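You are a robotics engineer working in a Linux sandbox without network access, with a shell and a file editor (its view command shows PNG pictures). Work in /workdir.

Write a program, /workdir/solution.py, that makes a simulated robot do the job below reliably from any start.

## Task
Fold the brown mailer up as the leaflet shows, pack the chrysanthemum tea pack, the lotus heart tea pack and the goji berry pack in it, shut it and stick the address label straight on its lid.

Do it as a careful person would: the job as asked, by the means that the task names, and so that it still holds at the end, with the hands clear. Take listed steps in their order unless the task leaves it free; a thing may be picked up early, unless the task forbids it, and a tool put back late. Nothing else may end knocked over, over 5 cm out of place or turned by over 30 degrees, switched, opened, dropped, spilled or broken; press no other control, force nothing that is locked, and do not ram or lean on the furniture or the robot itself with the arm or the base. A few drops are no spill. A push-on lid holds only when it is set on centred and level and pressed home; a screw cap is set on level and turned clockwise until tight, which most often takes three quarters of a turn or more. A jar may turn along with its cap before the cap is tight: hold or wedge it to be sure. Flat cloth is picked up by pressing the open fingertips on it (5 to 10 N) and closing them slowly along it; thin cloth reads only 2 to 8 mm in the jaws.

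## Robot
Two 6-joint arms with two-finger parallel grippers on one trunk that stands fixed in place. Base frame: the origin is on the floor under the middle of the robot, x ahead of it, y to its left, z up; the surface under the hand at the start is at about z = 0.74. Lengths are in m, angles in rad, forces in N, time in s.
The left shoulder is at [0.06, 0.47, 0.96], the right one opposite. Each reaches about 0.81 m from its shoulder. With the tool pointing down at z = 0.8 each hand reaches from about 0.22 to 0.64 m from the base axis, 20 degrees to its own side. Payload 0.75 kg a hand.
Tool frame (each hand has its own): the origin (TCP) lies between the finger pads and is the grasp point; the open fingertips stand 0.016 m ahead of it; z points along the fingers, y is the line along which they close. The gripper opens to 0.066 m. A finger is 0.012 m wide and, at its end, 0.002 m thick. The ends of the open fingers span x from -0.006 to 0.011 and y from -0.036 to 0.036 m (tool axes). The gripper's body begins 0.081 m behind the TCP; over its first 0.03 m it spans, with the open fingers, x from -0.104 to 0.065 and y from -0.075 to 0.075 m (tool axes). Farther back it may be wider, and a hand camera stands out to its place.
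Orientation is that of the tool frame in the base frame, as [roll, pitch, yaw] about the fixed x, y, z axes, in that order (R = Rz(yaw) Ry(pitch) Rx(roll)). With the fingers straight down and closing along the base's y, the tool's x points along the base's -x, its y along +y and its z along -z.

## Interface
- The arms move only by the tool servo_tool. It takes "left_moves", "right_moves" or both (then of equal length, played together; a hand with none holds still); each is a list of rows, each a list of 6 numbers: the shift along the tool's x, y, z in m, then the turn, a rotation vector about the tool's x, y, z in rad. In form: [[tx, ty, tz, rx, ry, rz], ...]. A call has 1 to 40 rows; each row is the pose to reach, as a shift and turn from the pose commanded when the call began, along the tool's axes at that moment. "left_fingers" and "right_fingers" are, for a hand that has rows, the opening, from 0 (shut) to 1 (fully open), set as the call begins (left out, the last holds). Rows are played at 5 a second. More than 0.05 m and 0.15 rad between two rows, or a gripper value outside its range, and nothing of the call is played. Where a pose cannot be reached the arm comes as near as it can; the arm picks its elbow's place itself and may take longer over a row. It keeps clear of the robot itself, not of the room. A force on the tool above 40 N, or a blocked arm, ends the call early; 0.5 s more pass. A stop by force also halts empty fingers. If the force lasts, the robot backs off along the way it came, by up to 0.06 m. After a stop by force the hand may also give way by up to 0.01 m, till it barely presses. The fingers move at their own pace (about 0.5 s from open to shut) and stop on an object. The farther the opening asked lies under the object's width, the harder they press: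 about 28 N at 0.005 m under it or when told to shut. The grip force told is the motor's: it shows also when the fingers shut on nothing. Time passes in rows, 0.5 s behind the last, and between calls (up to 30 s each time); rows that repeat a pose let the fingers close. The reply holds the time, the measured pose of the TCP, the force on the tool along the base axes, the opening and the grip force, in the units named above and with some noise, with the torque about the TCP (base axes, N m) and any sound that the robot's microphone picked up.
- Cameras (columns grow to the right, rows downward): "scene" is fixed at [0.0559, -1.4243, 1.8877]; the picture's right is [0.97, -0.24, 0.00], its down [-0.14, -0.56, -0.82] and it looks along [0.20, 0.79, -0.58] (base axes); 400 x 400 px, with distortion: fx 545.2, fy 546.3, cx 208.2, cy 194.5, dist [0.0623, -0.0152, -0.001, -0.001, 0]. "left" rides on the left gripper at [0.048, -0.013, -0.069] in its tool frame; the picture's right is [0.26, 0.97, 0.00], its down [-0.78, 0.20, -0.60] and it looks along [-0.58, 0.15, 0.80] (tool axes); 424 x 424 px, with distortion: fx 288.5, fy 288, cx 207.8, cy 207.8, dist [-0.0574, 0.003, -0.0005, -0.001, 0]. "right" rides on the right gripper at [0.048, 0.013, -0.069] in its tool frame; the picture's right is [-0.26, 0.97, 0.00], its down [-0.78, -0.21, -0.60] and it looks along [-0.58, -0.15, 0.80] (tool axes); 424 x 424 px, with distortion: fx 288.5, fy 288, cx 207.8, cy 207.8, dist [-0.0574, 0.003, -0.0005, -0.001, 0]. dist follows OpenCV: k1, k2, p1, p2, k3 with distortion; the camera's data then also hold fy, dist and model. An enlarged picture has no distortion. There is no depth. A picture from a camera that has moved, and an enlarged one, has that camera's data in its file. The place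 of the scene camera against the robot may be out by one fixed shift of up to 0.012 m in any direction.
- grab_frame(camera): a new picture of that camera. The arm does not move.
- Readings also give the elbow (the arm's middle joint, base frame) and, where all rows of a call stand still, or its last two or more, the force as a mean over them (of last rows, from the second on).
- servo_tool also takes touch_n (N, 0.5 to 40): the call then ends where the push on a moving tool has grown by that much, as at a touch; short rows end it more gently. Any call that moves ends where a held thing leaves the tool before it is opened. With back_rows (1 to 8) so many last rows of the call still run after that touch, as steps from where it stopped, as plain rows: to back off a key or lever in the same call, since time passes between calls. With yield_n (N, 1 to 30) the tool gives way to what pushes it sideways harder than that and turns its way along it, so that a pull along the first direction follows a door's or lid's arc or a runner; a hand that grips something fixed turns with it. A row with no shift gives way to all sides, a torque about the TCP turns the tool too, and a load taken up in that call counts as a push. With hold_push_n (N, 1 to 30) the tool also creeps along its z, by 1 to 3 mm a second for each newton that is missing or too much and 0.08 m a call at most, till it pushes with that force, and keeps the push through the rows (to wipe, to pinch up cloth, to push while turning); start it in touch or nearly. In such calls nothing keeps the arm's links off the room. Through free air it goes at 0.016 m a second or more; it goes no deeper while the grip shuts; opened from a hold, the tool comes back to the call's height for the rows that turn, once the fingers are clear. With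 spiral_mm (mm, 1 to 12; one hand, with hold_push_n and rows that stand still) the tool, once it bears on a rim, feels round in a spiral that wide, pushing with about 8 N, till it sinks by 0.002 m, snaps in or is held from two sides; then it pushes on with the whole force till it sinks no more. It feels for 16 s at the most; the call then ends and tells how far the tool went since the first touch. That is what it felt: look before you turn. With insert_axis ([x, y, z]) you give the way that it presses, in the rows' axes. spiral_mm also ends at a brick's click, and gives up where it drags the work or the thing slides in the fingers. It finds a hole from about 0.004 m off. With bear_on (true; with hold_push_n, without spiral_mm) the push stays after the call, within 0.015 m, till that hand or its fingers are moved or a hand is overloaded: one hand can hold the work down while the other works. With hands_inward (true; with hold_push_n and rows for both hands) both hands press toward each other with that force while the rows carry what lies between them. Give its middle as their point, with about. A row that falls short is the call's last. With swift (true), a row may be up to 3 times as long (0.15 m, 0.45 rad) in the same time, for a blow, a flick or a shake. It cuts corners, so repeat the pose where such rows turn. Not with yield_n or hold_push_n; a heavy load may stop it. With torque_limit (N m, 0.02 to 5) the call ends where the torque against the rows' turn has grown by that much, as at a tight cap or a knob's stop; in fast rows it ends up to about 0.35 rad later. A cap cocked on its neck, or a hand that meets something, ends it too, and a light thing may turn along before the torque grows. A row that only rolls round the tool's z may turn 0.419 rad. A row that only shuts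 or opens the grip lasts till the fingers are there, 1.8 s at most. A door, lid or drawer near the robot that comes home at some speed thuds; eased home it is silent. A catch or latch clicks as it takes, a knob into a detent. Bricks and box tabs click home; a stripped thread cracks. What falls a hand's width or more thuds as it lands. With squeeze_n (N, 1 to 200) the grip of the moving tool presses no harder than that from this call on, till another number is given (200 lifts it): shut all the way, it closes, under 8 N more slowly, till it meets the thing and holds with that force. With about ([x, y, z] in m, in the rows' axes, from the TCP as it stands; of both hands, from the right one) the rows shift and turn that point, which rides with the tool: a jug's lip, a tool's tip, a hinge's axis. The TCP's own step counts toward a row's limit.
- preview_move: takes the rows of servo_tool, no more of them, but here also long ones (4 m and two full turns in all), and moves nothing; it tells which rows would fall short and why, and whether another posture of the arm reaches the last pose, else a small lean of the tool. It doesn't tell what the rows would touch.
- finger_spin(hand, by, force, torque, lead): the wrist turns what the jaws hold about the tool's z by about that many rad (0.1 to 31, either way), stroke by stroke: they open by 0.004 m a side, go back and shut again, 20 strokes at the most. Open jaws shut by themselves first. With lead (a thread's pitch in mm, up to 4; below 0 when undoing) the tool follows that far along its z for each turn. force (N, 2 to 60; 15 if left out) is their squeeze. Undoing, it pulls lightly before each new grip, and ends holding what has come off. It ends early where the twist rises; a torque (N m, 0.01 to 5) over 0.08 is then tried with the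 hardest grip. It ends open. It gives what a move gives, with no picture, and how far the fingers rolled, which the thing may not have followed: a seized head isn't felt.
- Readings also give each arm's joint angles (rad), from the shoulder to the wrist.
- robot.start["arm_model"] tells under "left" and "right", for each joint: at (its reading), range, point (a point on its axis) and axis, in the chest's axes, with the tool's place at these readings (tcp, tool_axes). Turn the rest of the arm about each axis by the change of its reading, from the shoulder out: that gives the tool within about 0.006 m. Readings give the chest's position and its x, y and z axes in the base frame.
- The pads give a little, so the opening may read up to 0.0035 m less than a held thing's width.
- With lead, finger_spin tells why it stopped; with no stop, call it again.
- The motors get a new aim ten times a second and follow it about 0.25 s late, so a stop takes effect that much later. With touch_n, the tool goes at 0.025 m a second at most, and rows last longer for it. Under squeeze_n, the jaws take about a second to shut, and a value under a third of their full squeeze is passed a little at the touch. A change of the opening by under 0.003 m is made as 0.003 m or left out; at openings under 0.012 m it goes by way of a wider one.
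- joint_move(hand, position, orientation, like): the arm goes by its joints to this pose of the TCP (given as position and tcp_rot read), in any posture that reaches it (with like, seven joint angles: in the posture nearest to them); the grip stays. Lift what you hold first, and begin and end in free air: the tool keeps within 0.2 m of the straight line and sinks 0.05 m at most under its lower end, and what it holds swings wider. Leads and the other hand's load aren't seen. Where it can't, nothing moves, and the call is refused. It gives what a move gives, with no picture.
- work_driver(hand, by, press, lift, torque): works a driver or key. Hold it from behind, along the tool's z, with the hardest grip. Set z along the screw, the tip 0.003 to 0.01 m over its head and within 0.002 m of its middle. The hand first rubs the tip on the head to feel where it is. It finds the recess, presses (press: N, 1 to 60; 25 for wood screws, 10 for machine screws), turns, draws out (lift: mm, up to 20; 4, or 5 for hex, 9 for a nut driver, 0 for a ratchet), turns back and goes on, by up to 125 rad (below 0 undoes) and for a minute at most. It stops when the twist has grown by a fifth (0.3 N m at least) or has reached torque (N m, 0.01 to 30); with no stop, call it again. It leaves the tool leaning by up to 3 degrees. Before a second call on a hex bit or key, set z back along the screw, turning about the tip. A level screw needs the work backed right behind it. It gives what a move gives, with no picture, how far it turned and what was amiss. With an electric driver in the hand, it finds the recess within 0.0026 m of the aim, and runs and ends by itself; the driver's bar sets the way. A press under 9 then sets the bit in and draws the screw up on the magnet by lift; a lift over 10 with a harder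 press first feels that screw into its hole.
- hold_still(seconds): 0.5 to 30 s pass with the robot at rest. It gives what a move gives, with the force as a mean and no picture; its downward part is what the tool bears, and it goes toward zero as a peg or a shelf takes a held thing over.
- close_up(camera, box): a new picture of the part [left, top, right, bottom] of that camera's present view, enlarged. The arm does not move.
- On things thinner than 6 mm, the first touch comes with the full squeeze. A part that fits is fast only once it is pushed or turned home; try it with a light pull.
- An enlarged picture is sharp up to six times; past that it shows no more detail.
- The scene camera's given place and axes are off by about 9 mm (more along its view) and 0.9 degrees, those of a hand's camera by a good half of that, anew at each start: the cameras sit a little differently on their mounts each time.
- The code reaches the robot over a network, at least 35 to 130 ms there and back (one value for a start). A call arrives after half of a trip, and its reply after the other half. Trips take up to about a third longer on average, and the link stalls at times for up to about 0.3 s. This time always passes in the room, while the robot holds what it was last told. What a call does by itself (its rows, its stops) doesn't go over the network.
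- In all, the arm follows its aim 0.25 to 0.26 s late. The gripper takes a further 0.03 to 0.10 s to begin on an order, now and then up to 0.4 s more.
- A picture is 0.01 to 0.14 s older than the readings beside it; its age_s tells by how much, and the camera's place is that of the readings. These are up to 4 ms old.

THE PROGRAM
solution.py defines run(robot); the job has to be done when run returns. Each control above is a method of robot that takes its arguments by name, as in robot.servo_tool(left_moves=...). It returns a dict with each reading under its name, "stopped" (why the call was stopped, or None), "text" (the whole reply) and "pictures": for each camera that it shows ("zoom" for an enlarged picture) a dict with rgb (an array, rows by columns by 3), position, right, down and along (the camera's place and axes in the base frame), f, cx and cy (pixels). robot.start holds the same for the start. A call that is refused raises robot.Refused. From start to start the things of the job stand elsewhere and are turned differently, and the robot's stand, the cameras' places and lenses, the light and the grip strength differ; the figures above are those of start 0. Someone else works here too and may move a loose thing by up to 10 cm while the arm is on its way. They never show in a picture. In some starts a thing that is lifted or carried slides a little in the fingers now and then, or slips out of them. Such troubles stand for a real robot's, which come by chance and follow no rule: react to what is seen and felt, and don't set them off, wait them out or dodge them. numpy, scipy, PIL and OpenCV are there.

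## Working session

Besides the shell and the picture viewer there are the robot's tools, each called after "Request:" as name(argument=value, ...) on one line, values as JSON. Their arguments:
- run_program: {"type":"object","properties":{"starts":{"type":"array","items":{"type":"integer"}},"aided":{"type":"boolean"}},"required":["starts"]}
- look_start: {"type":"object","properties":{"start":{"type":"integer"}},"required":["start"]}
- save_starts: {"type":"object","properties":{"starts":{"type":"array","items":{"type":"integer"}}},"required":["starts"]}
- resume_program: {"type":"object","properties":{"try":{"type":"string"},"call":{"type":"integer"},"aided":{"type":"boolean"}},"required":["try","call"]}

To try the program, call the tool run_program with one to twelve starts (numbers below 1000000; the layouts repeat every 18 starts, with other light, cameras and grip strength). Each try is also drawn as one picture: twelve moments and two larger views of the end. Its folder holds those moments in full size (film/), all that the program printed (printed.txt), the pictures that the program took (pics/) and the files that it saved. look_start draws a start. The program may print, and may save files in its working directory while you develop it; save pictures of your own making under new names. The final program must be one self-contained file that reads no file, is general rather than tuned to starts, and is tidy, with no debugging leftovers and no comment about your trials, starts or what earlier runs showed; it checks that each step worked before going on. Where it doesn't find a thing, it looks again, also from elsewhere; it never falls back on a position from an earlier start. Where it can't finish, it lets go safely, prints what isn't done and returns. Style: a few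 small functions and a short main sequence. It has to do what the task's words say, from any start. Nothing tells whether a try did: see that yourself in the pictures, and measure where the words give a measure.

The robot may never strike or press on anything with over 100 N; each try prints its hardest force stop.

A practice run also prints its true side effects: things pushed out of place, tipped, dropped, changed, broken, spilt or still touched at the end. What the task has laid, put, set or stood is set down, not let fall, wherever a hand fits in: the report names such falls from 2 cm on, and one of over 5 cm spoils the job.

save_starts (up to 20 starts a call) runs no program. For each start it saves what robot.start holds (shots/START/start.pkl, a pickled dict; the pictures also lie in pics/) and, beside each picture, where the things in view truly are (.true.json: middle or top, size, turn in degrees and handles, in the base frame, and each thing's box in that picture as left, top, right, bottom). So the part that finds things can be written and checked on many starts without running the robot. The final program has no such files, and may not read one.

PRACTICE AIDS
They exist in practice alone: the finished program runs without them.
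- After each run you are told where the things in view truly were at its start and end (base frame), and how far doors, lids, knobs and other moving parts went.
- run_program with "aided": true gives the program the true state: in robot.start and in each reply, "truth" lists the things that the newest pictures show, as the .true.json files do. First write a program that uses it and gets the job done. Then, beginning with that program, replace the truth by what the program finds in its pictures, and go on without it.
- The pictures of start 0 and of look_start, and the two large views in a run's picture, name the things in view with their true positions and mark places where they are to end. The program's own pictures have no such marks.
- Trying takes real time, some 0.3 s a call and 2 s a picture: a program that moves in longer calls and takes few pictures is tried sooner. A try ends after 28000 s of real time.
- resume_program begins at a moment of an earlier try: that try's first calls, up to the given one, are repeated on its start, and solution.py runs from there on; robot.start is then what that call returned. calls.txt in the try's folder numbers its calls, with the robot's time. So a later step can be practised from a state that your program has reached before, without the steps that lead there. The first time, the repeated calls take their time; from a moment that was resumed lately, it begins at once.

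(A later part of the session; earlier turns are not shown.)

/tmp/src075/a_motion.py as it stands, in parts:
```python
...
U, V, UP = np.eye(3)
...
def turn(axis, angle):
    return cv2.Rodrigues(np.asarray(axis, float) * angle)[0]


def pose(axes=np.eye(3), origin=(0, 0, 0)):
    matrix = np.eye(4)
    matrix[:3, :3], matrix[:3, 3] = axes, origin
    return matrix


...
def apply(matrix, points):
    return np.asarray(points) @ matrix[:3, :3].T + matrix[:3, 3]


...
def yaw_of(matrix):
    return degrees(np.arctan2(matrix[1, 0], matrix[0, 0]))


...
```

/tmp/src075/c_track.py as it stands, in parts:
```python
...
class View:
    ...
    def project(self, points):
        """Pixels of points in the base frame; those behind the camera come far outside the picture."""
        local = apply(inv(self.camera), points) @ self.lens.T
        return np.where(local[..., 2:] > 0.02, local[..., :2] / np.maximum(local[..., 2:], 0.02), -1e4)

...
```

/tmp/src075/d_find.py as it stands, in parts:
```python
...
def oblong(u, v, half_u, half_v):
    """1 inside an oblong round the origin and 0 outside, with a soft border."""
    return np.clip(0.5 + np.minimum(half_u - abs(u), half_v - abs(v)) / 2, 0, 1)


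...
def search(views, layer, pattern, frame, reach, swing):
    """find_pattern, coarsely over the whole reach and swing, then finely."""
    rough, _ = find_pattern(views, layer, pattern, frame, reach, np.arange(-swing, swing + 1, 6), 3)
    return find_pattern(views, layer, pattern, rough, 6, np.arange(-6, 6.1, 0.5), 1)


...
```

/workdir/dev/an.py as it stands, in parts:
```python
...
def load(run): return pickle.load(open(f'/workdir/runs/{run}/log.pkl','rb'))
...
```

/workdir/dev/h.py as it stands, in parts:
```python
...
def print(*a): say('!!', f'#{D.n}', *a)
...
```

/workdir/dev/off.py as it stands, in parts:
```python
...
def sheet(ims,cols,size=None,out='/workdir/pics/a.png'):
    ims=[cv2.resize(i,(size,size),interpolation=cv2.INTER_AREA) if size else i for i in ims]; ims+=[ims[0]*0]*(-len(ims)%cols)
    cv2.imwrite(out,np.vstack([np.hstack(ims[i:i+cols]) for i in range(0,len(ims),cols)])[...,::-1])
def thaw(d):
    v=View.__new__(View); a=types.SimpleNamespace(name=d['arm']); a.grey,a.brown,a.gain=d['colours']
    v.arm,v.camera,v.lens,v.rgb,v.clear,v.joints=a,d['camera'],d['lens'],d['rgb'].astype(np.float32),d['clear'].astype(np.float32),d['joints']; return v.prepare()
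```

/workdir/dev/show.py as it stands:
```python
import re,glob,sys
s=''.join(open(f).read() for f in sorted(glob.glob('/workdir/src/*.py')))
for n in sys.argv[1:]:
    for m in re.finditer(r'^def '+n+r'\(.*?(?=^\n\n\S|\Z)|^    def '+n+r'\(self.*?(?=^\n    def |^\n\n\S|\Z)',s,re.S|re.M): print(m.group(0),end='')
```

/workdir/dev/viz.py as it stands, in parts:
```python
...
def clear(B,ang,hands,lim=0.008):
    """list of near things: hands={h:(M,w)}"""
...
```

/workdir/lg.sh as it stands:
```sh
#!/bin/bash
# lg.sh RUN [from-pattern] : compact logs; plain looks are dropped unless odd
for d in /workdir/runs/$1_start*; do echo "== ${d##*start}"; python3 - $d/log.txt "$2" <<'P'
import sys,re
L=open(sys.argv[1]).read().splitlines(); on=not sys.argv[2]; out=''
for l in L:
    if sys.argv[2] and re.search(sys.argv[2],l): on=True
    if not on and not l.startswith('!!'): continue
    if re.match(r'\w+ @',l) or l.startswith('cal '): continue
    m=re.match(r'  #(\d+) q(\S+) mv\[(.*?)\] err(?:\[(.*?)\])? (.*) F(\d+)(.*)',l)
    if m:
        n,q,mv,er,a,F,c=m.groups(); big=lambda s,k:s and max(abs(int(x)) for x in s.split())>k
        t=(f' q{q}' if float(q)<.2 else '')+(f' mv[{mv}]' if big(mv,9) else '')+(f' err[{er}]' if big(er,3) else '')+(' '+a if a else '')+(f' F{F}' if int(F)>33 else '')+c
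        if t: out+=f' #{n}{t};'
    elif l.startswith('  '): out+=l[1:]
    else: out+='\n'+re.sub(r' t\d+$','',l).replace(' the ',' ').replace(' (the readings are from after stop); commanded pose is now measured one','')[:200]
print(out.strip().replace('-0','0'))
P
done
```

```bash
cd /workdir; cat src/f_main.py
```

```text
# ---------------------------------------------------------------- packs and label

def level(height, x, y):
    return shifted(on_table(x, y), height / 1000 * UP)


def views_over(arm, places):
    """Pictures straight down from over these places on the arm's own side."""
    views = []
    for x, y, z in places:
        arm.fly(arm.at(on_table(0, 0), [x, y, z], 0.25, 0, 180), opening=FULL_OPENING)
        arm.rig.wait(0.5)
        views.append(View(arm))
    return views


def survey_packs(rig, names):
    """The frames on the tops of these packs."""
    views = []
    for places in ([(380, 310, 230), (380, 490, 230)], [(300, 250, 200), (300, 560, 200), (450, 400, 200)]):
        views += views_over(rig.left, places)
        packs = {name: find_pack(views, name, level(BOARD_HEIGHT + PACK_HEIGHT, 0.45, 0.4), 270) for name in names}
        if all(top is not None for top in packs.values()):
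            return packs
    raise Trouble('not all tea packs were found')


def survey_label(rig):
    """The frame of the label on its feeder."""
    views = []
    for places in ([(330, 290, 240), (330, 430, 240)], [(260, 230, 220), (260, 500, 220), (420, 380, 220)]):
        views += views_over(rig.right, places)
        label = find_label(views, level(FEEDER_HEIGHT, 0.36, -0.36), 200)
        if label is not None:
            label = find_label(views_over(rig.right, [(1000 * label[0, 3] - 10, -1000 * label[1, 3], 150)]), label, 20)
        if label is not None:
            return label
    raise Trouble('the label was not found')


def free_lane(packs, label):
    """The least and the greatest y at which the squared blank clears the label feeder and the tea board."""
    board = np.vstack([apply(top, outline_points([(-77, -50), (-77, 50), (77, 50), (77, -50)], 10)[0]) for top in packs.values()])
    feeder = apply(label, [[u, v, 0] for u in (-0.011, 0.1) for v in (-0.06, 0.06)])
    return feeder[:, 1].max() + 0.237, min(y - np.interp(x, [0.43, 0.45], [0.237, 0.15]) for x, y, _ in board)


def over_pack(frame, u, v, z, lean=0.22):
    """The hand over a pack that lies along u, a little off its middle so that it clears the upright lid."""
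    return tool_at(frame, [u - 11, v, z], [lean, 0, -1], U)


def pick_pack(arm, name, top):
    """Takes a pack from above. It is looked at again on the way down, as it may be moved meanwhile."""
    for _ in range(6):
        top = max((top, top @ pose(turn(UP, np.pi))), key=lambda top: min(arm.ease_of(over_pack(top, 0, 0, z)) for z in (-10, 75)))
        arm.fly(over_pack(top, 0, 0, 75), opening=FULL_OPENING, squeeze_n=200)
        for z in (None, 18):
            if z:
                arm.go(over_pack(top, 0, 0, z))
                arm.trim()
            arm.rig.wait(0.5)
            seen, top = top, find_pack([View(arm)], name, top, 25 if z else 110)
            if top is None or norm(top[:3, 3] - seen[:3, 3]) > (0.004 if z else 0.012) or abs(yaw_of(inv(seen) @ top)) > (5 if z else 20):
                break
        else:
            arm.go(over_pack(top, 0, 0, -12))
            arm.grip(0, 6, squeeze_n=9)
            if 39 < arm.opening() < 50:
                arm.holding = True
                return arm.go(over_pack(top, 0, 0, 0), over_pack(top, 0, 0, 85))
            arm.grip(FULL_OPENING, squeeze_n=200)
        arm.go(over_pack(seen, 0, 0, 75))
        top = survey_packs(arm.rig, [name])[name] if top is None else top
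    raise Trouble(f'the {name} pack could not be gripped')


def place_pack(box, arm, v, floor):
    """Carries the pack in front of the wing into the box and sets it down at this height."""
    def hand(u, z, v=v):
        return over_pack(box.place, u, v, z)

    arm.fly(hand(-55, 105, 230))
    arm.go(hand(-55, 100), hand(0, 85), hand(1, floor + 30))
    arm.trim()
    arm.go(hand(1, floor + 7), step=0.008)
    arm.holding = False
    arm.grip(49, squeeze_n=200)
    arm.go(hand(1, 70), hand(-10, 115))


def spread_packs(box, arm):
    """Opens the jaws between the first two packs: wide enough for the third, and leaving room for the wings beside them."""
    def hand(u, z):
        return over_pack(box.place, u, 0, z, 0.1)

    arm.go(hand(-5, 80), hand(10, 35), opening=0)
    arm.trim()
    arm.go(hand(10, 9))
    for opening in (30, 45):
        arm.grip(opening, 1)
    arm.go(hand(10, 70), over_pack(box.place, -10, 0, 115))


def packs_in_box(box, names):
    """Looks down into the box, and leaves it in front of the wing. Gives the v (mm) of each of these packs that lies there."""
    arm = box.rig.left
    in_front = over_pack(box.place, -55, 1000 * apply(inv(box.place), arm.goal()[:3, 3])[1], 130)
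    arm.go(in_front, over_pack(box.place, -45, 25, 130), opening=FULL_OPENING, squeeze_n=200)
    box.look(arm.other)
    views = [View(arm)]
    arm.go(over_pack(box.place, -45, -25, 130))
    box.sight(arm)
    views.append(View(arm))
    arm.go(over_pack(box.place, -55, 40, 125), over_pack(box.place, -55, 230, 120))
    tops = {name: find_pack(views, name, box.place @ pose(origin=(CARD + PACK_HEIGHT / 1000) * UP), 65) for name in names}
    return {name: 1000 * (inv(box.place) @ top)[1, 3] for name, top in tops.items() if top is not None}


def pack_teas(box, packs):
    """Lays the packs side by side in the box; one whose place is taken goes on top."""
    arm, lying = box.rig.left, {}
    box.park()
    arm.fly(over_pack(box.place, -55, 230, 120))
    for name, v in zip(packs, (-31, 31, 0)):
        def put(attempt):
            taken = any(abs(other - v) < 46 for other in lying.values())
            pick_pack(arm, name, survey_packs(box.rig, [name])[name] if attempt else packs[name])
            place_pack(box, arm, v, 3 + PACK_HEIGHT * taken)
            if v > 0 and not taken:
                spread_packs(box, arm)

        def packed():
            lying.update(packs_in_box(box, [*lying, name]))
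            return name in lying

        achieve(box, f'pack the {name} pack', put, packed, 4)


def label_grip(frame, u, v, z, dip):
    """The right hand pinching the label from its side, with the fingertips on a place of the label's frame."""
    return tool_at(frame, [u, v, z], heading(90, dip), heading(180))


def take_label(rig):
    """Comes down with the jaws astride the edge of the label's free end, pinches it and lifts it off."""
    arm, label = rig.right, survey_label(rig)
    arm.fly(label_grip(label, -36, -25, 110, 52), opening=42)
    arm.go(label_grip(label, -36, -25, 30, 52))
    arm.trim()
    arm.go(label_grip(label, -36, -25, 2, 52), label_grip(label, -36, -8, 3, 25))
    arm.trim()
    arm.grip(0, 4, squeeze_n=200)
    arm.go(label_grip(label, -33, -8, 20, 25), label_grip(label, -20, -8, 80, 25), step=0.008)


def lay_label(box):
    """Sets the label's far end on the lid, holds it there with the left hand, draws the right out and presses it on."""
    presser, arm = box.rig.arms
    goal, grip = box.place @ LABEL_ON_LID, label_grip(np.eye(4), -36, -8, 0, 0)

    def held(place, pitch, roll):
        axes = turn(V, radians(pitch)) @ turn(U, -radians(roll))
        return goal @ pose(axes, np.array(place) / 1000 - axes @ [-0.036, -0.008, 0])

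    def dab(u):
        presser.touch_down(presser.at(goal, [u, 0, 1], 0, 0.5, -90), 9)

    presser.fly(presser.at(goal, [20, 20, 115], 0.25, 0.3, 200))
    arm.go(held([-25, -100, 84], 0, 10) @ grip, held([-30, -8, 64], 0, 5) @ grip)
    for place, pitch in (([-30, -8, 48], 0), ([-29, -8, 46], 14)):
        arm.go(held(place, pitch, 5) @ grip)
        arm.trim()
        box.rig.wait(0.5)
        expected = arm.actual() @ inv(grip) @ pose(turn(V, radians(5)), [0, 0, -0.003])
        label = find_loose_label([View(presser)], expected, 15)
        if label is None:
            raise Trouble('the label is not in the hand')
        grip = inv(label) @ expected @ grip
    presser.fly(presser.at(goal, [30, 30, 75], 0, 0.5, -90), opening=0)
    arm.go(held([-31, -8, 40], 19, 7) @ grip, held([-31, -8, 30], 19, 7) @ grip, step=0.005)
    dab(31)
    arm.go(held([-33, -8, 20], 12, 15) @ grip, step=0.005)
    arm.grip(8)
    arm.go(*[held(place, 12, 18) @ grip for place in ([-43, -9, 19], [-55, -14, 19], [-55, -40, 18], [-45, -80, 36])], step=0.005)
    arm.rise(0.06)
    for u in (37, 18, 6, -6, -18, -28, -37):
        presser.rise(0.014)
        dab(u)
    presser.rise(0.06)


def stick_label(box):
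    def stick(_):
        take_label(box.rig)
        lay_label(box)

    def stuck():
        box.park()
        label = find_loose_label(box.views(box.rig.arms, False), box.place @ LABEL_ON_LID, 25)
        return label is not None and abs(yaw_of(inv(box.place) @ label)) < 10

    achieve(box, 'stick the label on', stick, stuck)


# ---------------------------------------------------------------- the job

def fold_mailer(box, low, high):
    """Folds the walls and wings up. low and high bound the y at which the flat blank may lie."""
    left, right = box.rig.arms
    y = max(low + 0.018, min(-0.015, high - 0.02))
    lift_lid(box, y)
    fold_front(box, right, 0.338, y)
    fold_back(box, right, 0.33 - 0.3 * max(0, y), y)
    move_blank(box, 0.33 - 0.06 * y, y)
    fold_side(box, left)
    unclamp(box, right)
    carry_box(box, left, np.clip(low + 0.085, -0.005, 0.165))
    fold_side(box, right)
    carry_box(box, left, max(-0.005, low + 0.014))
    unclamp(box, left)
    fold_wings(box)


def run(robot):
    rig = Rig(robot)
    left_to_do = ['fold the mailer', 'pack the teas', 'shut the lid', 'stick the label on']
    try:
        box = calibrate(rig)
        packs = survey_packs(rig, PACKS)
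        lane = free_lane(packs, survey_label(rig))
        for step in (lambda: fold_mailer(box, *lane), lambda: pack_teas(box, packs), lambda: shut(box), lambda: stick_label(box)):
            step()
            left_to_do.pop(0)
    except Trouble as trouble:
        back_off(rig)
        print(f'Stopped: {trouble}. Not done: {", ".join(left_to_do)}.')
```

```bash
cd /workdir; ls runs/076_start108 | head -50; ls runs/076_start108/pics | tail -20; ./lg.sh 076 'shut' | sed -n '/== 108/,/== 114/p' | tail -30; cat src/d_find.py
```

```text
calls.txt
film
film.png
find_label_0040.pkl
find_label_0043.pkl
find_label_0601.pkl
find_label_0604.pkl
find_label_0613.pkl
find_label_0616.pkl
find_label_0629.pkl
find_label_0632.pkl
find_label_0641.pkl
find_label_0644.pkl
find_label_0657.pkl
find_label_0660.pkl
find_label_0669.pkl
find_label_0672.pkl
find_pack_0033.pkl
find_pack_0459.pkl
find_pack_0464.pkl
find_pack_0481.pkl
find_pack_0485.pkl
find_pack_0489.pkl
find_pack_0514.pkl
find_pack_0518.pkl
find_pack_0521.pkl
find_pack_0538.pkl
label_0623.pkl
label_0651.pkl
label_0679.pkl
log.txt
look_0047.pkl
look_0062.pkl
look_0069.pkl
look_0085.pkl
look_0100.pkl
look_0125.pkl
look_0143.pkl
look_0149.pkl
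look_0163.pkl
look_0170.pkl
look_0190.pkl
look_0194.pkl
look_0202.pkl
look_0217.pkl
look_0230.pkl
look_0249.pkl
look_0263.pkl
look_0276.pkl
look_0297.pkl
709_right.json
709_right.png
712_right.json
712_right.png
715_right.json
715_right.png
718_right.json
718_right.png
721_right.json
721_right.png
724_right.json
724_right.png
727_right.json
727_right.png
730_right.json
730_right.png
736_left.json
736_left.png
737_right.json
737_right.png
== 108
.fold tuck flap @543 sight q0.18 1.4 #574 tuck=55/54;
.shut lid @575 #594 lid=90 tuck=85;
.stick label on @595
!! #616 stick label on: label was not found #623 label c0.19 seen [-27 -26 -19] true [-29 -389 -13]z75
!! #644 stick label on: label was not found #651 label c0.18 seen [-28 -26 -21] true [-29 -389 -13]z75
!! #672 stick label on: label was not found #679 label c0.22 seen [-8 12 -30] true [-29 -389 -13]z75
!! #681 Stopped: could not stick label on. Not done: stick label on.
end t 1091.9 calls 681
== 114


# ---------------------------------------------------------------- finding things

PACKS = {'chrysanthemum': lambda red, green, blue: np.minimum(red, green) - blue,
         'lotus heart': lambda red, green, blue: 1.3 * (green - np.maximum(red, blue)),
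         'goji berry': lambda red, green, blue: red - np.maximum(green, blue)}
PACK_HEIGHT, BOARD_HEIGHT, FEEDER_HEIGHT = 17, 8, 75
LABEL_ON_LID = pose(origin=[0, -0.02, 0.066])


def grid(half, cell):
    """u and v (mm) over a square round the origin."""
    steps = np.arange(-int(half / cell), int(half / cell) + 1) * cell
    return np.meshgrid(steps, steps)


def find_pattern(views, layer, pattern, frame, reach, yaws, cell):
    """Finds a flat thing in the plane of a frame, up to reach mm from its origin and turned by one of the yaws.

    layer gives a picture for each view. pattern is the thing's half size and a function of u and v that gives
    templates, which are above 0 where that picture is to be bright and below 0 where dark. All of them have to fit.
    Gives the thing's frame and the contrast found.
    """
    size, templates = pattern
    u, v = grid(reach + size, cell)
    points = apply(frame, np.dstack([u, v, 0 * u]) / 1000)
    total, count = np.zeros(u.shape, np.float32), np.zeros(u.shape, np.float32)
    for view in views:
        pixels = view.project(points)
        clear = sample(view.clear, pixels)
        total, count = total + clear * sample(np.float32(layer(view)), pixels), count + clear

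    def match(template):
        contrast = 0
        for sign in (1, -1):
            part = np.float32(np.maximum(sign * template, 0) / np.maximum(sign * template, 0).sum())
            share = cv2.matchTemplate(np.minimum(count, 1), part, cv2.TM_CCORR)
            contrast += sign * cv2.matchTemplate(total / np.maximum(count, 1), part, cv2.TM_CCORR) / np.maximum(share, 0.05)
        return contrast * np.clip(share / 0.6, 0, 1)

    u, v = grid(size, cell)
    best = (-np.inf, frame)
    for yaw in yaws:
        axes = turn(UP, radians(yaw))
        contrasts = [match(template) for template in templates(axes[0, 0] * u + axes[1, 0] * v, axes[0, 1] * u + axes[1, 1] * v)]
        _, peak, _, corner = cv2.minMaxLoc(np.minimum(np.mean(contrasts, 0), 2 * np.min(contrasts, 0)))
        if peak > best[0]:
            shift = (np.array(corner) - (len(contrasts[0]) - 1) / 2) * cell / 1000
            best = (peak, frame @ pose(axes, [*shift, 0]))
    return best[1], best[0]


def oblong(u, v, half_u, half_v):
    """1 inside an oblong round the origin and 0 outside, with a soft border."""
    return np.clip(0.5 + np.minimum(half_u - abs(u), half_v - abs(v)) / 2, 0, 1)


def blank_pattern(u, v):
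    card = np.float32(panel_at(np.dstack([u, v]) / 1000) >= 0)
    return [2 * card - cv2.dilate(card, np.ones((15, 15)))]


def pack_pattern(u, v):
    return [2 * oblong(u, v, 45, 22.5) - oblong(u, v, 50, 27.5) - 2 * oblong(u, v, 38, 16.5) + oblong(u, v, 33, 11.5)]


def feeder_pattern(u, v):
    whole = (2 * oblong(u, v, 42.5, 30) - oblong(u - 30, v, 55, 45)) * (u > -9)
    return [whole * part for part in ((v > 12) & (u < 38), (v < -12) & (u < 38), (abs(v) < 26) & (u > 15))]


def label_pattern(u, v):
    return [2 * oblong(u, v, 42.5, 30) - oblong(u, v, 48.5, 36) - oblong(u, v, 37.5, 25)]


def search(views, layer, pattern, frame, reach, swing):
    """find_pattern, coarsely over the whole reach and swing, then finely."""
    rough, _ = find_pattern(views, layer, pattern, frame, reach, np.arange(-swing, swing + 1, 6), 3)
    return find_pattern(views, layer, pattern, rough, 6, np.arange(-6, 6.1, 0.5), 1)


def find_pack(views, name, frame, reach):
    """The frame on the top of a pack that lies in the plane of the frame, or beside the board on the table, or None."""
    def layer(view):
        colours = view.balanced()
        return np.clip(PACKS[name](*colours) / (colours.max(0) + 15), 0, 1)

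    top, contrast = search(views, layer, (58, pack_pattern), frame, reach, 90)
    if 1000 * (top[2, 3] - TABLE) > PACK_HEIGHT + BOARD_HEIGHT / 2:
        lower, lower_contrast = search(views, layer, (58, pack_pattern), shifted(top, -BOARD_HEIGHT / 1000 * UP), 15, 6)
        if lower_contrast > 1.15 * contrast:
            top, contrast = lower, lower_contrast
    return top if contrast > 0.17 else None


def find_loose_label(views, frame, reach):
    """The frame of the label, if it shows against the brown lid near this frame, or None."""
    label, contrast = search(views, lambda view: np.log(view.balanced()[2] + 20), (62, label_pattern), frame, reach, 24)
    return label if contrast > 0.26 else None


def find_label(views, frame, reach):
    """The frame of the label on its feeder, with u away from its free end, or None."""
    def layer(view):
        return np.log(view.rgb.min(2) + 20)

    label, contrast = search(views, layer, (98, feeder_pattern), frame, reach, 180)
    return label if contrast > 0.5 else None


# ---------------------------------------------------------------- calibration

CALIBRATION_POSES = [((300, 140, 280), -150, 68, 180), ((340, 170, 170), -140, 45, 180), ((380, 170, 170), -160, 45, 90),
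                     ((290, 290, 150), -90, 48, 120), ((350, 130, 190), -80, 80, 150), ((330, 150, 180), 10, 52, 30)]


def fit_mount(arm, views):
    """The camera's pose on the hand, from the outline of the open fingers, and its information matrix."""
    view, shares, lines = copy.copy(views[0]), np.linspace(0.12, 0.9, 10)[:, None], []
    picture = blur(np.mean([view.rgb.mean(2) for view in views], 0).astype(np.float32), 0.7)
    for k in (1, -1):
        y = k * arm.opening() / 2000
        for start, way in (([0.008, y + k * 0.002], [0.00693, k * 0.01547, -0.035]), ([0.008, y], [-0.0098, 0, 0]),
                           ([-0.0018, y], [-0.01456, k * 0.00404, -0.04])):
            lines.append((np.r_[start, TIP[2]] + shares * way, np.array([0.003, y + k * 0.003, 0])))
    points, twist = np.vstack([line for line, _ in lines]), np.zeros(6)
    prior = np.diag(np.array([0.005] * 3 + [0.012] * 3) ** -2.)
    for reach in (45, 30, 20, 12, 6, 4, 3):
        view.camera, normals = arm.mount @ from_twist(twist), []
        for line, middle in lines:
            ends = view.project(line[[0, -1]])
            normal = unit((ends[1] - ends[0])[::-1] * [1, -1])
            normals += [normal * np.sign(normal @ (ends[0] - view.project(middle)))] * len(line)
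        pixels, normals, offsets = view.project(points), np.array(normals), np.arange(-reach, reach + 0.1, 0.25)
        profile = sample(picture, pixels[:, None] + normals[:, None] * offsets[:, None])
        rise = (profile[:, 8:] - profile[:, :-8]) * (profile[:, :-8] < 90)
        found, usable = offsets[4:-4][rise.argmax(1)], (rise.max(1) > 15) & (pixels > 3).all(1) & (pixels < len(picture) - 4).all(1)
        slopes, change = view.camera_slopes(points, view.slopes(points, normals)), np.zeros(6)
        for _ in range(5):
            weights = usable / (1 + ((found - slopes @ change) * 5 / reach) ** 2) / (1 + reach / 5) ** 2
            information = slopes.T @ (slopes * weights[:, None])
            change = np.linalg.solve(information + prior, slopes.T @ (weights * found) - prior @ twist)
        twist += change
    return arm.mount @ from_twist(twist), information


def fit_camera(view, blank):
    """The camera's pose against the flat blank and its information matrix, or None if the outline doesn't fit."""
    steps, trials = np.arange(-0.12, 0.121, 0.03), []
    for twist in itertools.product([0], [0], [0], steps, steps, steps[2::2][:3]):
        trials.append(copy.copy(view))
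        trials[-1].camera = view.camera @ from_twist(np.array(twist))
    trials.sort(key=lambda trial: -rate_fit([trial], blank, {}, 9).sum())
    fits = []
    for trial in trials[:4]:
        information = refine_fit([trial], blank, {}, np.full(len(NAMES) + 2, 1e-6), [0.012] * 3 + [0.06] * 3,
                                 [14, 12, 10, 8, 6, 4, 3, 2, 2])[2]
        fits.append((rate_fit([trial], blank, {}, 1.5), inv(blank) @ trial.camera, information[-6:, -6:]))
    scores, camera, information = max(fits, key=lambda fit: fit[0].sum())
    return (camera, information) if (scores > 0).sum() > max(45, 2 * (scores < 0).sum()) else None


def solve_calibration(arms, views, mounts, blank):
    """Sets each arm's joint offsets and camera mount so that all views agree on the blank, and gives its place."""
    fits = [(view, *fit) for view in views for fit in [fit_camera(view, blank)] if fit]
    if any(sum(view.arm is arm for view, _, _ in fits) < 2 for arm in arms):
        return None

    def unpack(x):
        own = dict(zip(arms, x[3:].reshape(2, 12)))
        return blank @ pose(turn(UP, x[2]), [*x[:2], 0]), {arm: (own[arm][:6], arm.mount @ from_twist(own[arm][6:])) for arm in arms}

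    def errors(x):
        place, own = unpack(x)
        cameras = [inv(camera) @ inv(place) @ view.arm.forward(view.joints + own[view.arm][0]) @ own[view.arm][1]
                   for view, camera, _ in fits]
        return np.array([to_twist(error) for error in cameras + [inv(mounts[arm][0]) @ own[arm][1] for arm in arms]])

    weights = np.array([inv(0.15 * inv(information) + np.diag([2e-7] * 3 + [2e-6] * 3)) for _, _, information in fits]
                       + [mounts[arm][1] for arm in arms])
    prior = np.diag(np.r_[0.05, 0.05, 0.2, np.tile([15, 5, 8, 25, 40, 20, 5, 5, 5, 12, 12, 12], 2) / 1000] ** -2.)
    x = np.zeros(27)
    for iteration in range(7):
        error = errors(x)
        slopes = np.stack([errors(x + 1e-5 * step) - error for step in np.eye(27)], 2) / 1e-5
        misfit = np.einsum('ni,nij,nj->n', error, weights, error) * (iteration > 1)
        weighted = slopes.transpose(0, 2, 1) @ weights / (1 + misfit / 15)[:, None, None]
        x -= np.linalg.solve(prior + (weighted @ slopes).sum(0), prior @ x + np.einsum('nki,ni->k', weighted, error))
    place, own = unpack(x)
    for arm in arms:
        arm.offsets, arm.mount = own[arm]
    return place


def calibrate(rig):
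    """Looks at the blank from several poses, finds it, and learns from it where the hands and cameras truly are."""
    views = []
    for lift in (0, 40):
        for place, azimuth, dip, across in CALIBRATION_POSES:
            rig.fly({arm: [tool_at(on_table(0, 0), np.multiply(place, [1, arm.side, 1]) + lift * UP,
                                   heading(arm.side * azimuth, dip), heading(arm.side * across), np.zeros(3))]
                     for arm in rig.arms}, opening=FULL_OPENING)
            rig.wait(0.5)
            views += [View(arm) for arm in rig.arms]
        mounts = {}
        for arm in rig.arms:
            own = [view for view in views if view.arm is arm]
            learn_colours(arm, own)
            mounts[arm] = fit_mount(arm, [view.prepare() for view in own])
        blank, contrast = find_pattern(views, lambda view: np.clip(view.layers[..., 0], 0, 1) * (view.rgb[..., 0] > 45),
                                       (345, blank_pattern), on_table(0.33, 0), 250, range(-180, 180, 3), 5)
        place = solve_calibration(rig.arms, views, mounts, blank) if contrast > 0.2 else None
        if place is not None:
            return Mailer(rig, place)
    raise Trouble('the flat mailer was not found')
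```

```bash
cd /workdir; cat dev/h.py | head -150; cat dev/off.py; python3 dev/show.py achieve View
```

```text
# ======== development harness (appended to the program) ========
import pickle, os, glob, traceback, inspect, time, builtins
np.set_printoptions(precision=1, suppress=True, linewidth=250)
class D:
    f = open('log.txt', 'w'); n = 0; truth = {}; stamp = {}; fix = np.eye(4); done = {}; count = {}; target = None; path = []; rig = None; box = None
    trace = open('trace.txt', 'w'); fmax = 0; looks = []
def say(*a): builtins.print(*a, file=D.f, flush=True)
def print(*a): say('!!', f'#{D.n}', *a)
def short(n): return ''.join(w[0] for w in n.split()).upper() if ' ' in n else n
TN = {'front wall': 'front', 'back wall': 'back', 'lid': 'lid', 'tuck flap': 'tuck'}
for a_ in ('left', 'right'): TN.update({f'{a_} {k}': f'{a_} {v}' for k, v in {'front ear': 'front ear', 'back ear': 'back ear', 'outer wall': 'outer', 'wall top': 'top', 'inner wall': 'inner', 'lid wing': 'wing'}.items()})
def true_box():
    m = D.truth.get('brown mailer'); return m and D.fix @ on_table(*m['centre'][:2], m['yaw'] + 90)
def true_angles(since): return {TN[n[13:]]: t['now'] for n, t in D.truth.items() if 'now' in t and n[13:] in TN and D.stamp[n] >= since}
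def rel(a, b): t = to_twist(inv(a) @ b); return f'[{t[0]*1000:.0f} {t[1]*1000:.0f} {degrees(t[5]):.0f}]'
def true_frame(name):
    for n, t in D.truth.items():
        if n.startswith(name): return D.fix @ pose(turn(UP, radians(t['yaw'])), t['centre'])
_call = Rig.call
def call(s, name, **k):
    if D.target: return s.reply
    D.rig = s; D.n += 1; r = _call(s, name, **k)
    if 'out of reach' in r.get('text', ''): say('  reach:', [l for l in r['text'].splitlines() if 'out of reach' in l][0][:230])
    for t in r.get('truth') or []: D.truth[t['name']] = t; D.stamp[t['name']] = D.n
    if 'left_position' in r and D.box is not None:
        who = [x.function for x in inspect.stack(0)[1:9] if x.function not in ('play', 'go', 'fly', '<lambda>', 'wrapped', 'skipping')][:2]; o = ''
        for a in s.arms:
            if f'{a.name}_moves' in k or name == 'hold_still' and a.push.any():
                o += f" {a.name[0]}{(apply(inv(D.box.place) @ a.actual(), TIP)*1000).round().astype(int)} F{a.reading('ft_force').round().astype(int)} w{a.opening():.0f}"
        if o:
            b = true_box(); an = true_angles(D.n); old = getattr(D, 'an', {}); D.an = {**old, **an}; m = D.truth.get('brown mailer')
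            if b is not None and D.stamp['brown mailer'] == D.n: o += ' box' + rel(D.box.place, b) + (f" tilt{m['tilt']:.0f}" if m['tilt'] else '')
            t = D.truth.get('address label')
            if t and b is not None and D.stamp['address label'] == D.n and 'label' in str(D.path[-1:]) and t['centre'][2] > 0.8:
                o += ' lab' + rel(b @ LABEL_ON_LID, true_frame('address') @ pose(turn(UP, np.pi / 2))) + f"z{t['centre'][2] * 1000 - 740:.0f}t{t['tilt']}"
            builtins.print(' '.join(f"{D.n} {'<'.join(who)}{o} {' '.join(f'{short(n)}={v:.0f}' for n, v in an.items() if abs(v - old.get(n, 0)) > 1.5)} {r.get('heard') or ''} {r.get('stopped') or ''}".split()), file=D.trace, flush=True)
        D.fmax = max(D.fmax, *[norm(a.reading('ft_force')) for a in s.arms])
    return r
Rig.call = call
def skipping(f):
    def skipping(s, *a, **k): return (s.place if isinstance(s, Mailer) else None) if D.target else f(s, *a, **k)
    return skipping
for c_, n_ in ((Rig, 'go'), (Rig, 'fly'), (Rig, 'play'), (Arm, 'bear'), (Arm, 'trim'), (Arm, 'crease')): setattr(c_, n_, skipping(getattr(c_, n_)))
def freeze(v): return dict(arm=v.arm.name, camera=v.camera, lens=v.lens, rgb=v.rgb.astype(np.uint8), clear=v.clear.astype(bool), colours=[getattr(v.arm, k, None) for k in ('grey', 'brown', 'gain')], joints=v.joints)
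_fit = Mailer.fit
def fit(s, views, *a, **k):
    D.views = views; r = _fit(s, views, *a, **k); D.quality = r[0]; return r
Mailer.fit = fit
_look = Mailer.look
def look(s, *arms, **k):
    if D.target: return s.place
    before = dict(place=s.place, angles=dict(s.angles), play=dict(s.play), guesses=k.get('guesses', {})); t0 = time.process_time()
    try: return _look(s, *arms, **k)
    finally:
        since = D.n - len(D.views) + 1; b = true_box(); T = true_angles(since)
        pickle.dump(dict(before, views=[freeze(v) for v in D.views], true=(b, T), fit=(s.place, s.angles), what=D.path[-1:]), open(f'look_{D.n:04d}.pkl', 'wb'))
        o = ' '.join(f"{short(n)}={v:.0f}" + (f'/{T[n]:.0f}' if n in T else '') for n, v in s.angles.items() if n in before['guesses'] or abs(v - T.get(n, v)) > 7)
        say(f"  #{D.n} q{D.quality:.2f} mv{rel(before['place'], s.place)} err{rel(b, s.place) if b is not None else ''} {o} F{D.fmax:.0f}" + (f' cpu{time.process_time()-t0:.0f}' if time.process_time() - t0 > 6 else '')); D.fmax = 0
Mailer.look = look
def state():
    return dict(arms=[{k: v for k, v in a.__dict__.items() if k not in ('rig', 'other')} for a in D.rig.arms], box=D.box and {k: v for k, v in D.box.__dict__.items() if k != 'rig'}, fix=D.fix, n=D.n, done=D.done, truth=D.truth, stamp=D.stamp, clock=D.rig.reply['clock'], pos=D.rig.reply['left_position'] + D.rig.reply['right_position'])
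def restore(rig):
    S = copy.deepcopy(D.saved); D.rig = rig
    for a, d in zip(rig.arms, S['arms']): a.__dict__.update(d)
    if D.box is None: D.box = Mailer(rig, None)
    D.box.__dict__.update(S['box']); D.fix, D.n, D.truth, D.stamp = S['fix'], S['n'], S['truth'], S['stamp']
def stage(name):
    f = globals()[name]
    def wrapped(*a, **k):
        label = a[1] if name == 'achieve' else name
        if name == 'achieve' and D.path and D.path[-1][0].startswith('*'): return f(*a, **k)
        key = tuple(D.path) + (label,); D.count[key] = D.count.get(key, 0) + 1; D.path.append(('*' * (name == 'achieve') + label, D.count[key])); here = tuple(D.path)
        try:
            if D.target:
                if name == 'calibrate': restore(a[0]); return D.box
                if here == D.target: D.target = None; restore(D.rig)
                elif here != D.target[:len(here)]: return D.done.get(here)
            if not D.target and D.box is not None and not any(p[0].startswith('*') for p in D.path[:-1]):
                if D.last != D.n: D.rig.wait(0.5); D.last = D.n; pickle.dump(dict(state(), path=here), open(f'mark_{D.n:04d}.pkl', 'wb'))
                say(f"{'.' * (len(D.path) - 1)}{label} @{D.n} t{D.rig.reply['clock']:.0f}")
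                if label == STOP: raise Trouble('dev stop')
            r = f(*a, **k)
            if name == 'calibrate':
                D.box = r; b = true_box()
                if b is not None: D.fix = r.place @ inv(b); say('cal', rel(b, r.place), 'at', r.place[:2, 3] * 1000, round(yaw_of(r.place)), *[(x.offsets * 1000).round().astype(int) for x in D.rig.arms])
                return r
            if name == 'survey_packs': say('  packs', *[rel(true_frame(n), t) for n, t in r.items() if true_frame(n) is not None])
            if name == 'survey_label' and true_frame('address') is not None: say('  label', r is not None and rel(true_frame('address') @ pose(turn(UP, np.pi / 2)), r))
            D.done[here] = r; return r
        finally: D.path.pop()
    globals()[name] = wrapped
D.last = -1; STOP = None
for n_ in 'calibrate survey_packs survey_label move_blank lift_lid fold_front fold_back fold_side unclamp carry_box fold_wings pack_teas shut stick_label achieve'.split():
    if n_ in globals(): stage(n_)
def keep_views(name):
    f = globals()[name]
    def wrapped(views, *a):
        r = f(views, *a); pickle.dump(dict(views=[freeze(v) for v in views], args=a, result=r, truth=D.truth, fix=D.fix), open(f'{name}_{D.n:04d}.pkl', 'wb')); return r
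    globals()[name] = wrapped
for n_ in ('find_pack', 'find_label'): keep_views(n_)
_run = run
def run(robot):
    if robot.start['clock'] > 0:
        for p in sorted(glob.glob('/workdir/runs/*_start%s/mark_*.pkl' % os.getcwd().split('start')[-1].split('_')[0]), reverse=True):
            S = pickle.load(open(p, 'rb'))
            if 'path' in S and abs(S['clock'] - robot.start['clock']) < 0.3 and norm(np.array(S['pos']) - np.array(list(robot.start['left_position']) + list(robot.start['right_position']))) < 0.004:
                D.saved, D.target, D.done = S, S['path'], S['done']; D.last = S['n']; say('resume', p[14:], S['path'][-1]); break
        else: return say('no mark')
    try: _run(robot)
    except Exception: say(traceback.format_exc())
    say('end t', D.rig.reply['clock'], 'calls', D.n)
_pib = packs_in_box
def packs_in_box(box, names):
    r = _pib(box, names); b = true_box()
    if not D.target: say('  inbox', {k[:4]: round(v) for k, v in r.items()}, 'true', *[n[:4] + rel(b, true_frame(n)) + f'z{true_frame(n)[2, 3] * 1000 - 740:.0f}' for n in names if true_frame(n) is not None and b is not None])
    return r
_prise = prise
def prise(*a):
    r = _prise(*a)
    if not D.target: say('  prise', 'held' if r else 'slip')
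    return r
_search = search
def search(views, layer, pattern, frame, reach, swing):
    r = _search(views, layer, pattern, frame, reach, swing)
    if pattern[1] is label_pattern:
        pickle.dump(dict(views=[freeze(v) for v in views], frame=frame, result=r, truth=D.truth, fix=D.fix), open(f'label_{D.n:04d}.pkl', 'wb'))
        t = true_frame('address'); b = true_box(); say(f'  #{D.n} label c{r[1]:.2f} seen', rel(frame, r[0]), 'true', t is not None and rel(frame, t @ pose(turn(UP, np.pi / 2))) + f'z{t[2, 3] * 1000 - 740:.0f}')
    return r
_sight = Mailer.sight
def sight(s, arm):
    if D.target: return
    before = s.place; _sight(s, arm); b = true_box()
    pickle.dump(dict(place=before, angles=dict(s.angles), views=[freeze(v) for v in D.views], fit=(s.place, s.angles)), open(f'sight_{D.n:04d}.pkl', 'wb'))
    t = to_twist(inv(before) @ s.place); say(f'  sight q{D.quality:.2f} {t[1] * 1000:.1f}')
Mailer.sight = sight
"""offline helpers: load the src modules, rebuild views from logs"""
import glob,pickle,sys,time,types
exec(''.join(open(f).read() for f in sorted(glob.glob('/workdir/src/*.py'))))
np.set_printoptions(precision=2,suppress=True,linewidth=220)
class FakeRig:
    def call(s,name,**k): return s.next
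def fake_arm(name,reply):
    r=FakeRig(); r.reply=reply; r.next=None; return Arm(r,name,1 if name=='left' else -1)
def fake_rig(reply):
    r=FakeRig(); r.reply=reply; r.next=None; r.arms=r.left,r.right=Arm(r,'left',1),Arm(r,'right',-1); r.left.other,r.right.other=r.right,r.left; return r
def fake_view(arm,reply,pic):
    arm.rig.reply=reply; arm.rig.next={'pictures':{arm.name:pic}}; return View(arm)
def overlay(view,base,angles,reach=2,scale=1):
    im=cv2.resize(view.rgb.astype(np.uint8),None,fx=scale,fy=scale); p,P,n,f,s,sc=match_edges(view,base,angles,reach)
    for q,a in zip(view.project(P),sc): cv2.circle(im,tuple(np.int32((q+.5)*scale)),1,(0,255,0) if a>0 else (255,0,0) if a<0 else (0,120,255),-1)
    return im
def sheet(ims,cols,size=None,out='/workdir/pics/a.png'):
    ims=[cv2.resize(i,(size,size),interpolation=cv2.INTER_AREA) if size else i for i in ims]; ims+=[ims[0]*0]*(-len(ims)%cols)
    cv2.imwrite(out,np.vstack([np.hstack(ims[i:i+cols]) for i in range(0,len(ims),cols)])[...,::-1])
def thaw(d):
    v=View.__new__(View); a=types.SimpleNamespace(name=d['arm']); a.grey,a.brown,a.gain=d['colours']
    v.arm,v.camera,v.lens,v.rgb,v.clear,v.joints=a,d['camera'],d['lens'],d['rgb'].astype(np.float32),d['clear'].astype(np.float32),d['joints']; return v.prepare()
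def achieve(box, what, action, check, tries=3):
    """Does the action, which is told how often it was done before, until the check passes."""
    for attempt in range(tries):
        try:
            action(attempt)
        except Trouble as trouble:
            print(f'{what}: {trouble}')
            back_off(box.rig)
        if check():
            return
    raise Trouble(f'could not {what}')
```

```bash
cd /workdir; cat > /tmp/t.py <<'E'
import sys; sys.path.insert(0,'dev')
from off import *
ims=[]
for s in (108,205):
  for p in sorted(glob.glob(f'runs/076_start{s}/find_label_*.pkl'))[:6]:
    d=pickle.load(open(p,'rb')); vs=[thaw(v) for v in d['views']]
    lab,c=search(vs,lambda view: np.log(view.rgb.min(2)+20),(98,feeder_pattern),*d['args'],180)
    t=d['truth']['address label']
    print(p,len(vs),d['args'][1],'c%.2f'%c,lab[:3,3]*1000,yaw_of(lab),t['centre'],t['yaw'], d['result'] is not None)
    if p[-8:-4] in ('0040','0043','0601','0604') or len(ims)%4: ims.append(vs[-1].rgb.astype(np.uint8))
sheet(ims[:8],4,380)
E
python3 /tmp/t.py
```

```text
runs/076_start108/find_label_0040.pkl 2 200 c0.98 [ 317.79 -411.98  815.  ] -9.499999999999998 [0.323, -0.41, 0.815] -99.0 True
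runs/076_start108/find_label_0043.pkl 1 20 c1.14 [ 317.79 -411.98  815.  ] -10.0 [0.323, -0.41, 0.815] -99.0 True
runs/076_start108/find_label_0601.pkl 2 200 c1.15 [ 326.84 -176.98  815.  ] 17.0 [0.323, -0.41, 0.815] -99.0 True
runs/076_start108/find_label_0604.pkl 1 20 c0.44 [ 315.08 -171.86  815.  ] 61.50000000000001 [0.323, -0.41, 0.815] -99.0 False
runs/076_start108/find_label_0613.pkl 5 200 c0.90 [ 329.87 -188.23  815.  ] 64.0 [0.323, -0.41, 0.815] -99.0 True
runs/076_start108/find_label_0616.pkl 1 20 c0.42 [ 316.78 -176.29  815.  ] 62.0 [0.323, -0.41, 0.815] -99.0 False
runs/076_start205/find_label_0040.pkl 2 200 c0.78 [ 368.36 -349.74  815.  ] -18.499999999999996 [0.371, -0.346, 0.815] -102.0 True
runs/076_start205/find_label_0043.pkl 1 20 c1.03 [ 366.49 -349.    815.  ] -12.499999999999996 [0.371, -0.346, 0.815] -102.0 True
runs/076_start205/find_label_0601.pkl 2 200 c1.06 [ 315.37 -195.79  815.  ] 51.49999999999999 [0.371, -0.346, 0.815] -102.0 True
runs/076_start205/find_label_0604.pkl 1 20 c0.46 [ 327.9  -186.46  815.  ] 58.5 [0.371, -0.346, 0.815] -102.0 False
runs/076_start205/find_label_0613.pkl 5 200 c0.77 [ 319.87 -193.77  815.  ] 63.0 [0.371, -0.346, 0.815] -102.0 True
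runs/076_start205/find_label_0616.pkl 1 20 c0.47 [ 329.64 -184.58  815.  ] 55.99999999999999 [0.371, -0.346, 0.815] -102.0 False
```

View /workdir/pics/a.png

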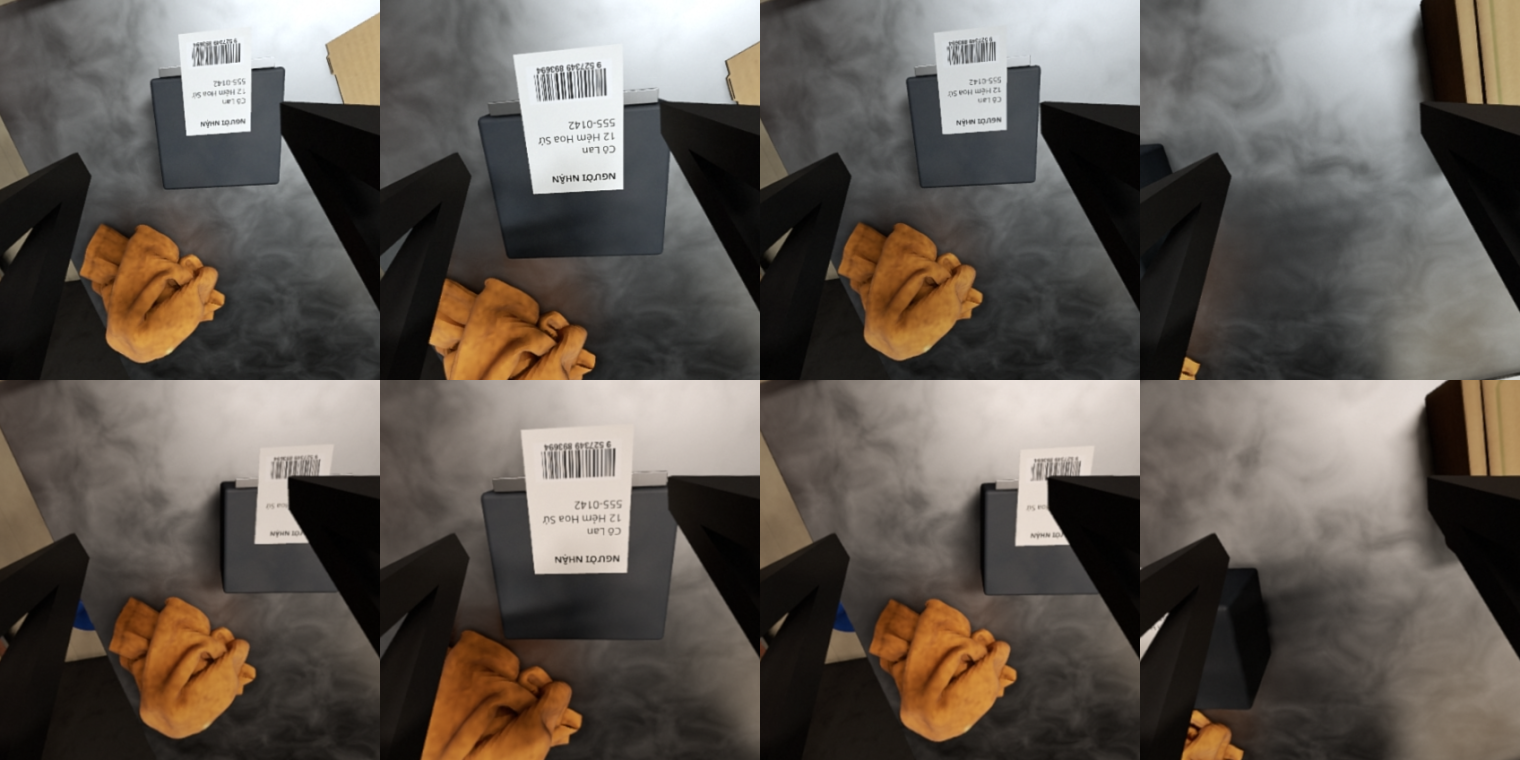

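```bash
cd /workdir; ls runs/*/find_label_*.pkl | wc -l; ls -d runs/07* | wc -l; nproc; cat > /tmp/t.py <<'E'
import sys; sys.path.insert(0,'dev')
from off import *
from multiprocessing import Pool
cv2.setNumThreads(1)
def mk(w):
    def pat(u,v):
        whole=(2*oblong(u,v,42.5,30)-oblong(u,v,42.5+w,30+w)-oblong(u,v,42.5-w,30-w))*(u>-9)
        return [whole*part for part in ((v>12)&(u<38),(v<-12)&(u<38),(abs(v)<26)&(u>15))]
    return pat
def mk2(w):
    def pat(u,v):
        whole=(2*oblong(u,v,42.5,30)-oblong(u,v,42.5+w,30+w))*(u>-9)
        return [whole*part for part in ((v>12)&(u<38),(v<-12)&(u<38),(abs(v)<26)&(u>15))]
    return pat
P={'old':(98,feeder_pattern),'n6':(62,mk(6)),'n9':(66,mk(9)),'o8':(66,mk2(8))}
def job(p):
    d=pickle.load(open(p,'rb')); vs=[thaw(v) for v in d['views']]
    if d['args'][1]<100: return None
    t=d['truth']['address label']; T=d['fix']@pose(turn(UP,radians(t['yaw']+90)),t['centre'])
    if T[2,3]<0.81: return None
    out=[]
    lay=lambda view: np.log(view.rgb.min(2)+20)
    # mask the label to get the best false score
    ms=[]
    for v in vs:
        m=copy.copy(v); m.clear=v.clear.copy(); px=v.project(apply(T,np.array([[-.06,-.05,0],[.07,-.05,0],[.07,.05,0],[-.06,.05,0]])))
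        cv2.fillPoly(m.clear,[np.int32(np.clip(px,-3000,3000))],0); ms.append(m)
    for k,pat in P.items():
        lab,c=search(vs,lay,pat,*d['args'],180); e=inv(T)@lab
        _,cf=search(ms,lay,pat,*d['args'],180)
        out.append((c,cf,1000*norm(e[:2,3]),abs(yaw_of(e))))
    return p,out
fs=sorted(glob.glob('runs/07[3-6]*/find_label_*.pkl'))
with Pool(8) as pool: R=[r for r in pool.map(job,fs) if r]
pickle.dump(R,open('/tmp/R.pkl','wb'))
A=np.array([r[1] for r in R]); print(len(R))
for i,k in enumerate(P):
    a=A[:,i]; ok=(a[:,2]<15)&(a[:,3]<12)
    print(k,'ok',ok.sum(),'true c min/5%/med',np.percentile(a[ok,0],[0,5,50]),'false c max/95%/med',np.percentile(a[:,1],[100,95,50]),'ratio min',np.sort(a[ok,0]/a[ok,1])[:4],'err',np.percentile(a[ok,2],[50,100]),np.percentile(a[ok,3],[50,100]))
    print('   bad',[R[j][0][5:] for j in np.where(~ok)[0]][:8])
E
time python3 /tmp/t.py
```

```text
276
61
2
101
old ok 84 true c min/5%/med [0.78 0.82 0.96] false c max/95%/med [1.18 1.06 0.4 ] ratio min [1.18 1.19 1.22 1.26] err [2.41 6.21] [0.56 5.64]
   bad ['073_start27/find_label_0040.pkl', '074_start27/find_label_0040.pkl', '074_start27/find_label_0640.pkl', '076_start108/find_label_0601.pkl', '076_start108/find_label_0613.pkl', '076_start108/find_label_0629.pkl', '076_start108/find_label_0641.pkl', '076_start108/find_label_0657.pkl']
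n6 ok 101 true c min/5%/med [0.74 0.76 0.91] false c max/95%/med [0.59 0.47 0.27] ratio min [1.29 1.36 1.38 2.  ] err [2.32 5.05] [0.37 1.71]
   bad []
n9 ok 98 true c min/5%/med [0.74 0.78 0.91] false c max/95%/med [0.77 0.65 0.31] ratio min [1.4  1.45 1.48 1.5 ] err [2.31 5.28] [0.51 3.21]
   bad ['076_start205/find_label_0601.pkl', '076_start205/find_label_0629.pkl', '076_start205/find_label_0657.pkl']
o8 ok 95 true c min/5%/med [0.74 0.76 0.9 ] false c max/95%/med [1.   0.93 0.32] ratio min [1.   1.09 1.09 1.1 ] err [2.37 6.21] [0.49 5.64]
   bad ['076_start108/find_label_0601.pkl', '076_start108/find_label_0657.pkl', '076_start108/find_label_0669.pkl', '076_start205/find_label_0601.pkl', '076_start205/find_label_0629.pkl', '076_start205/find_label_0657.pkl']
real	5m17.209s
user	10m21.997s
sys	0m1.273s
```

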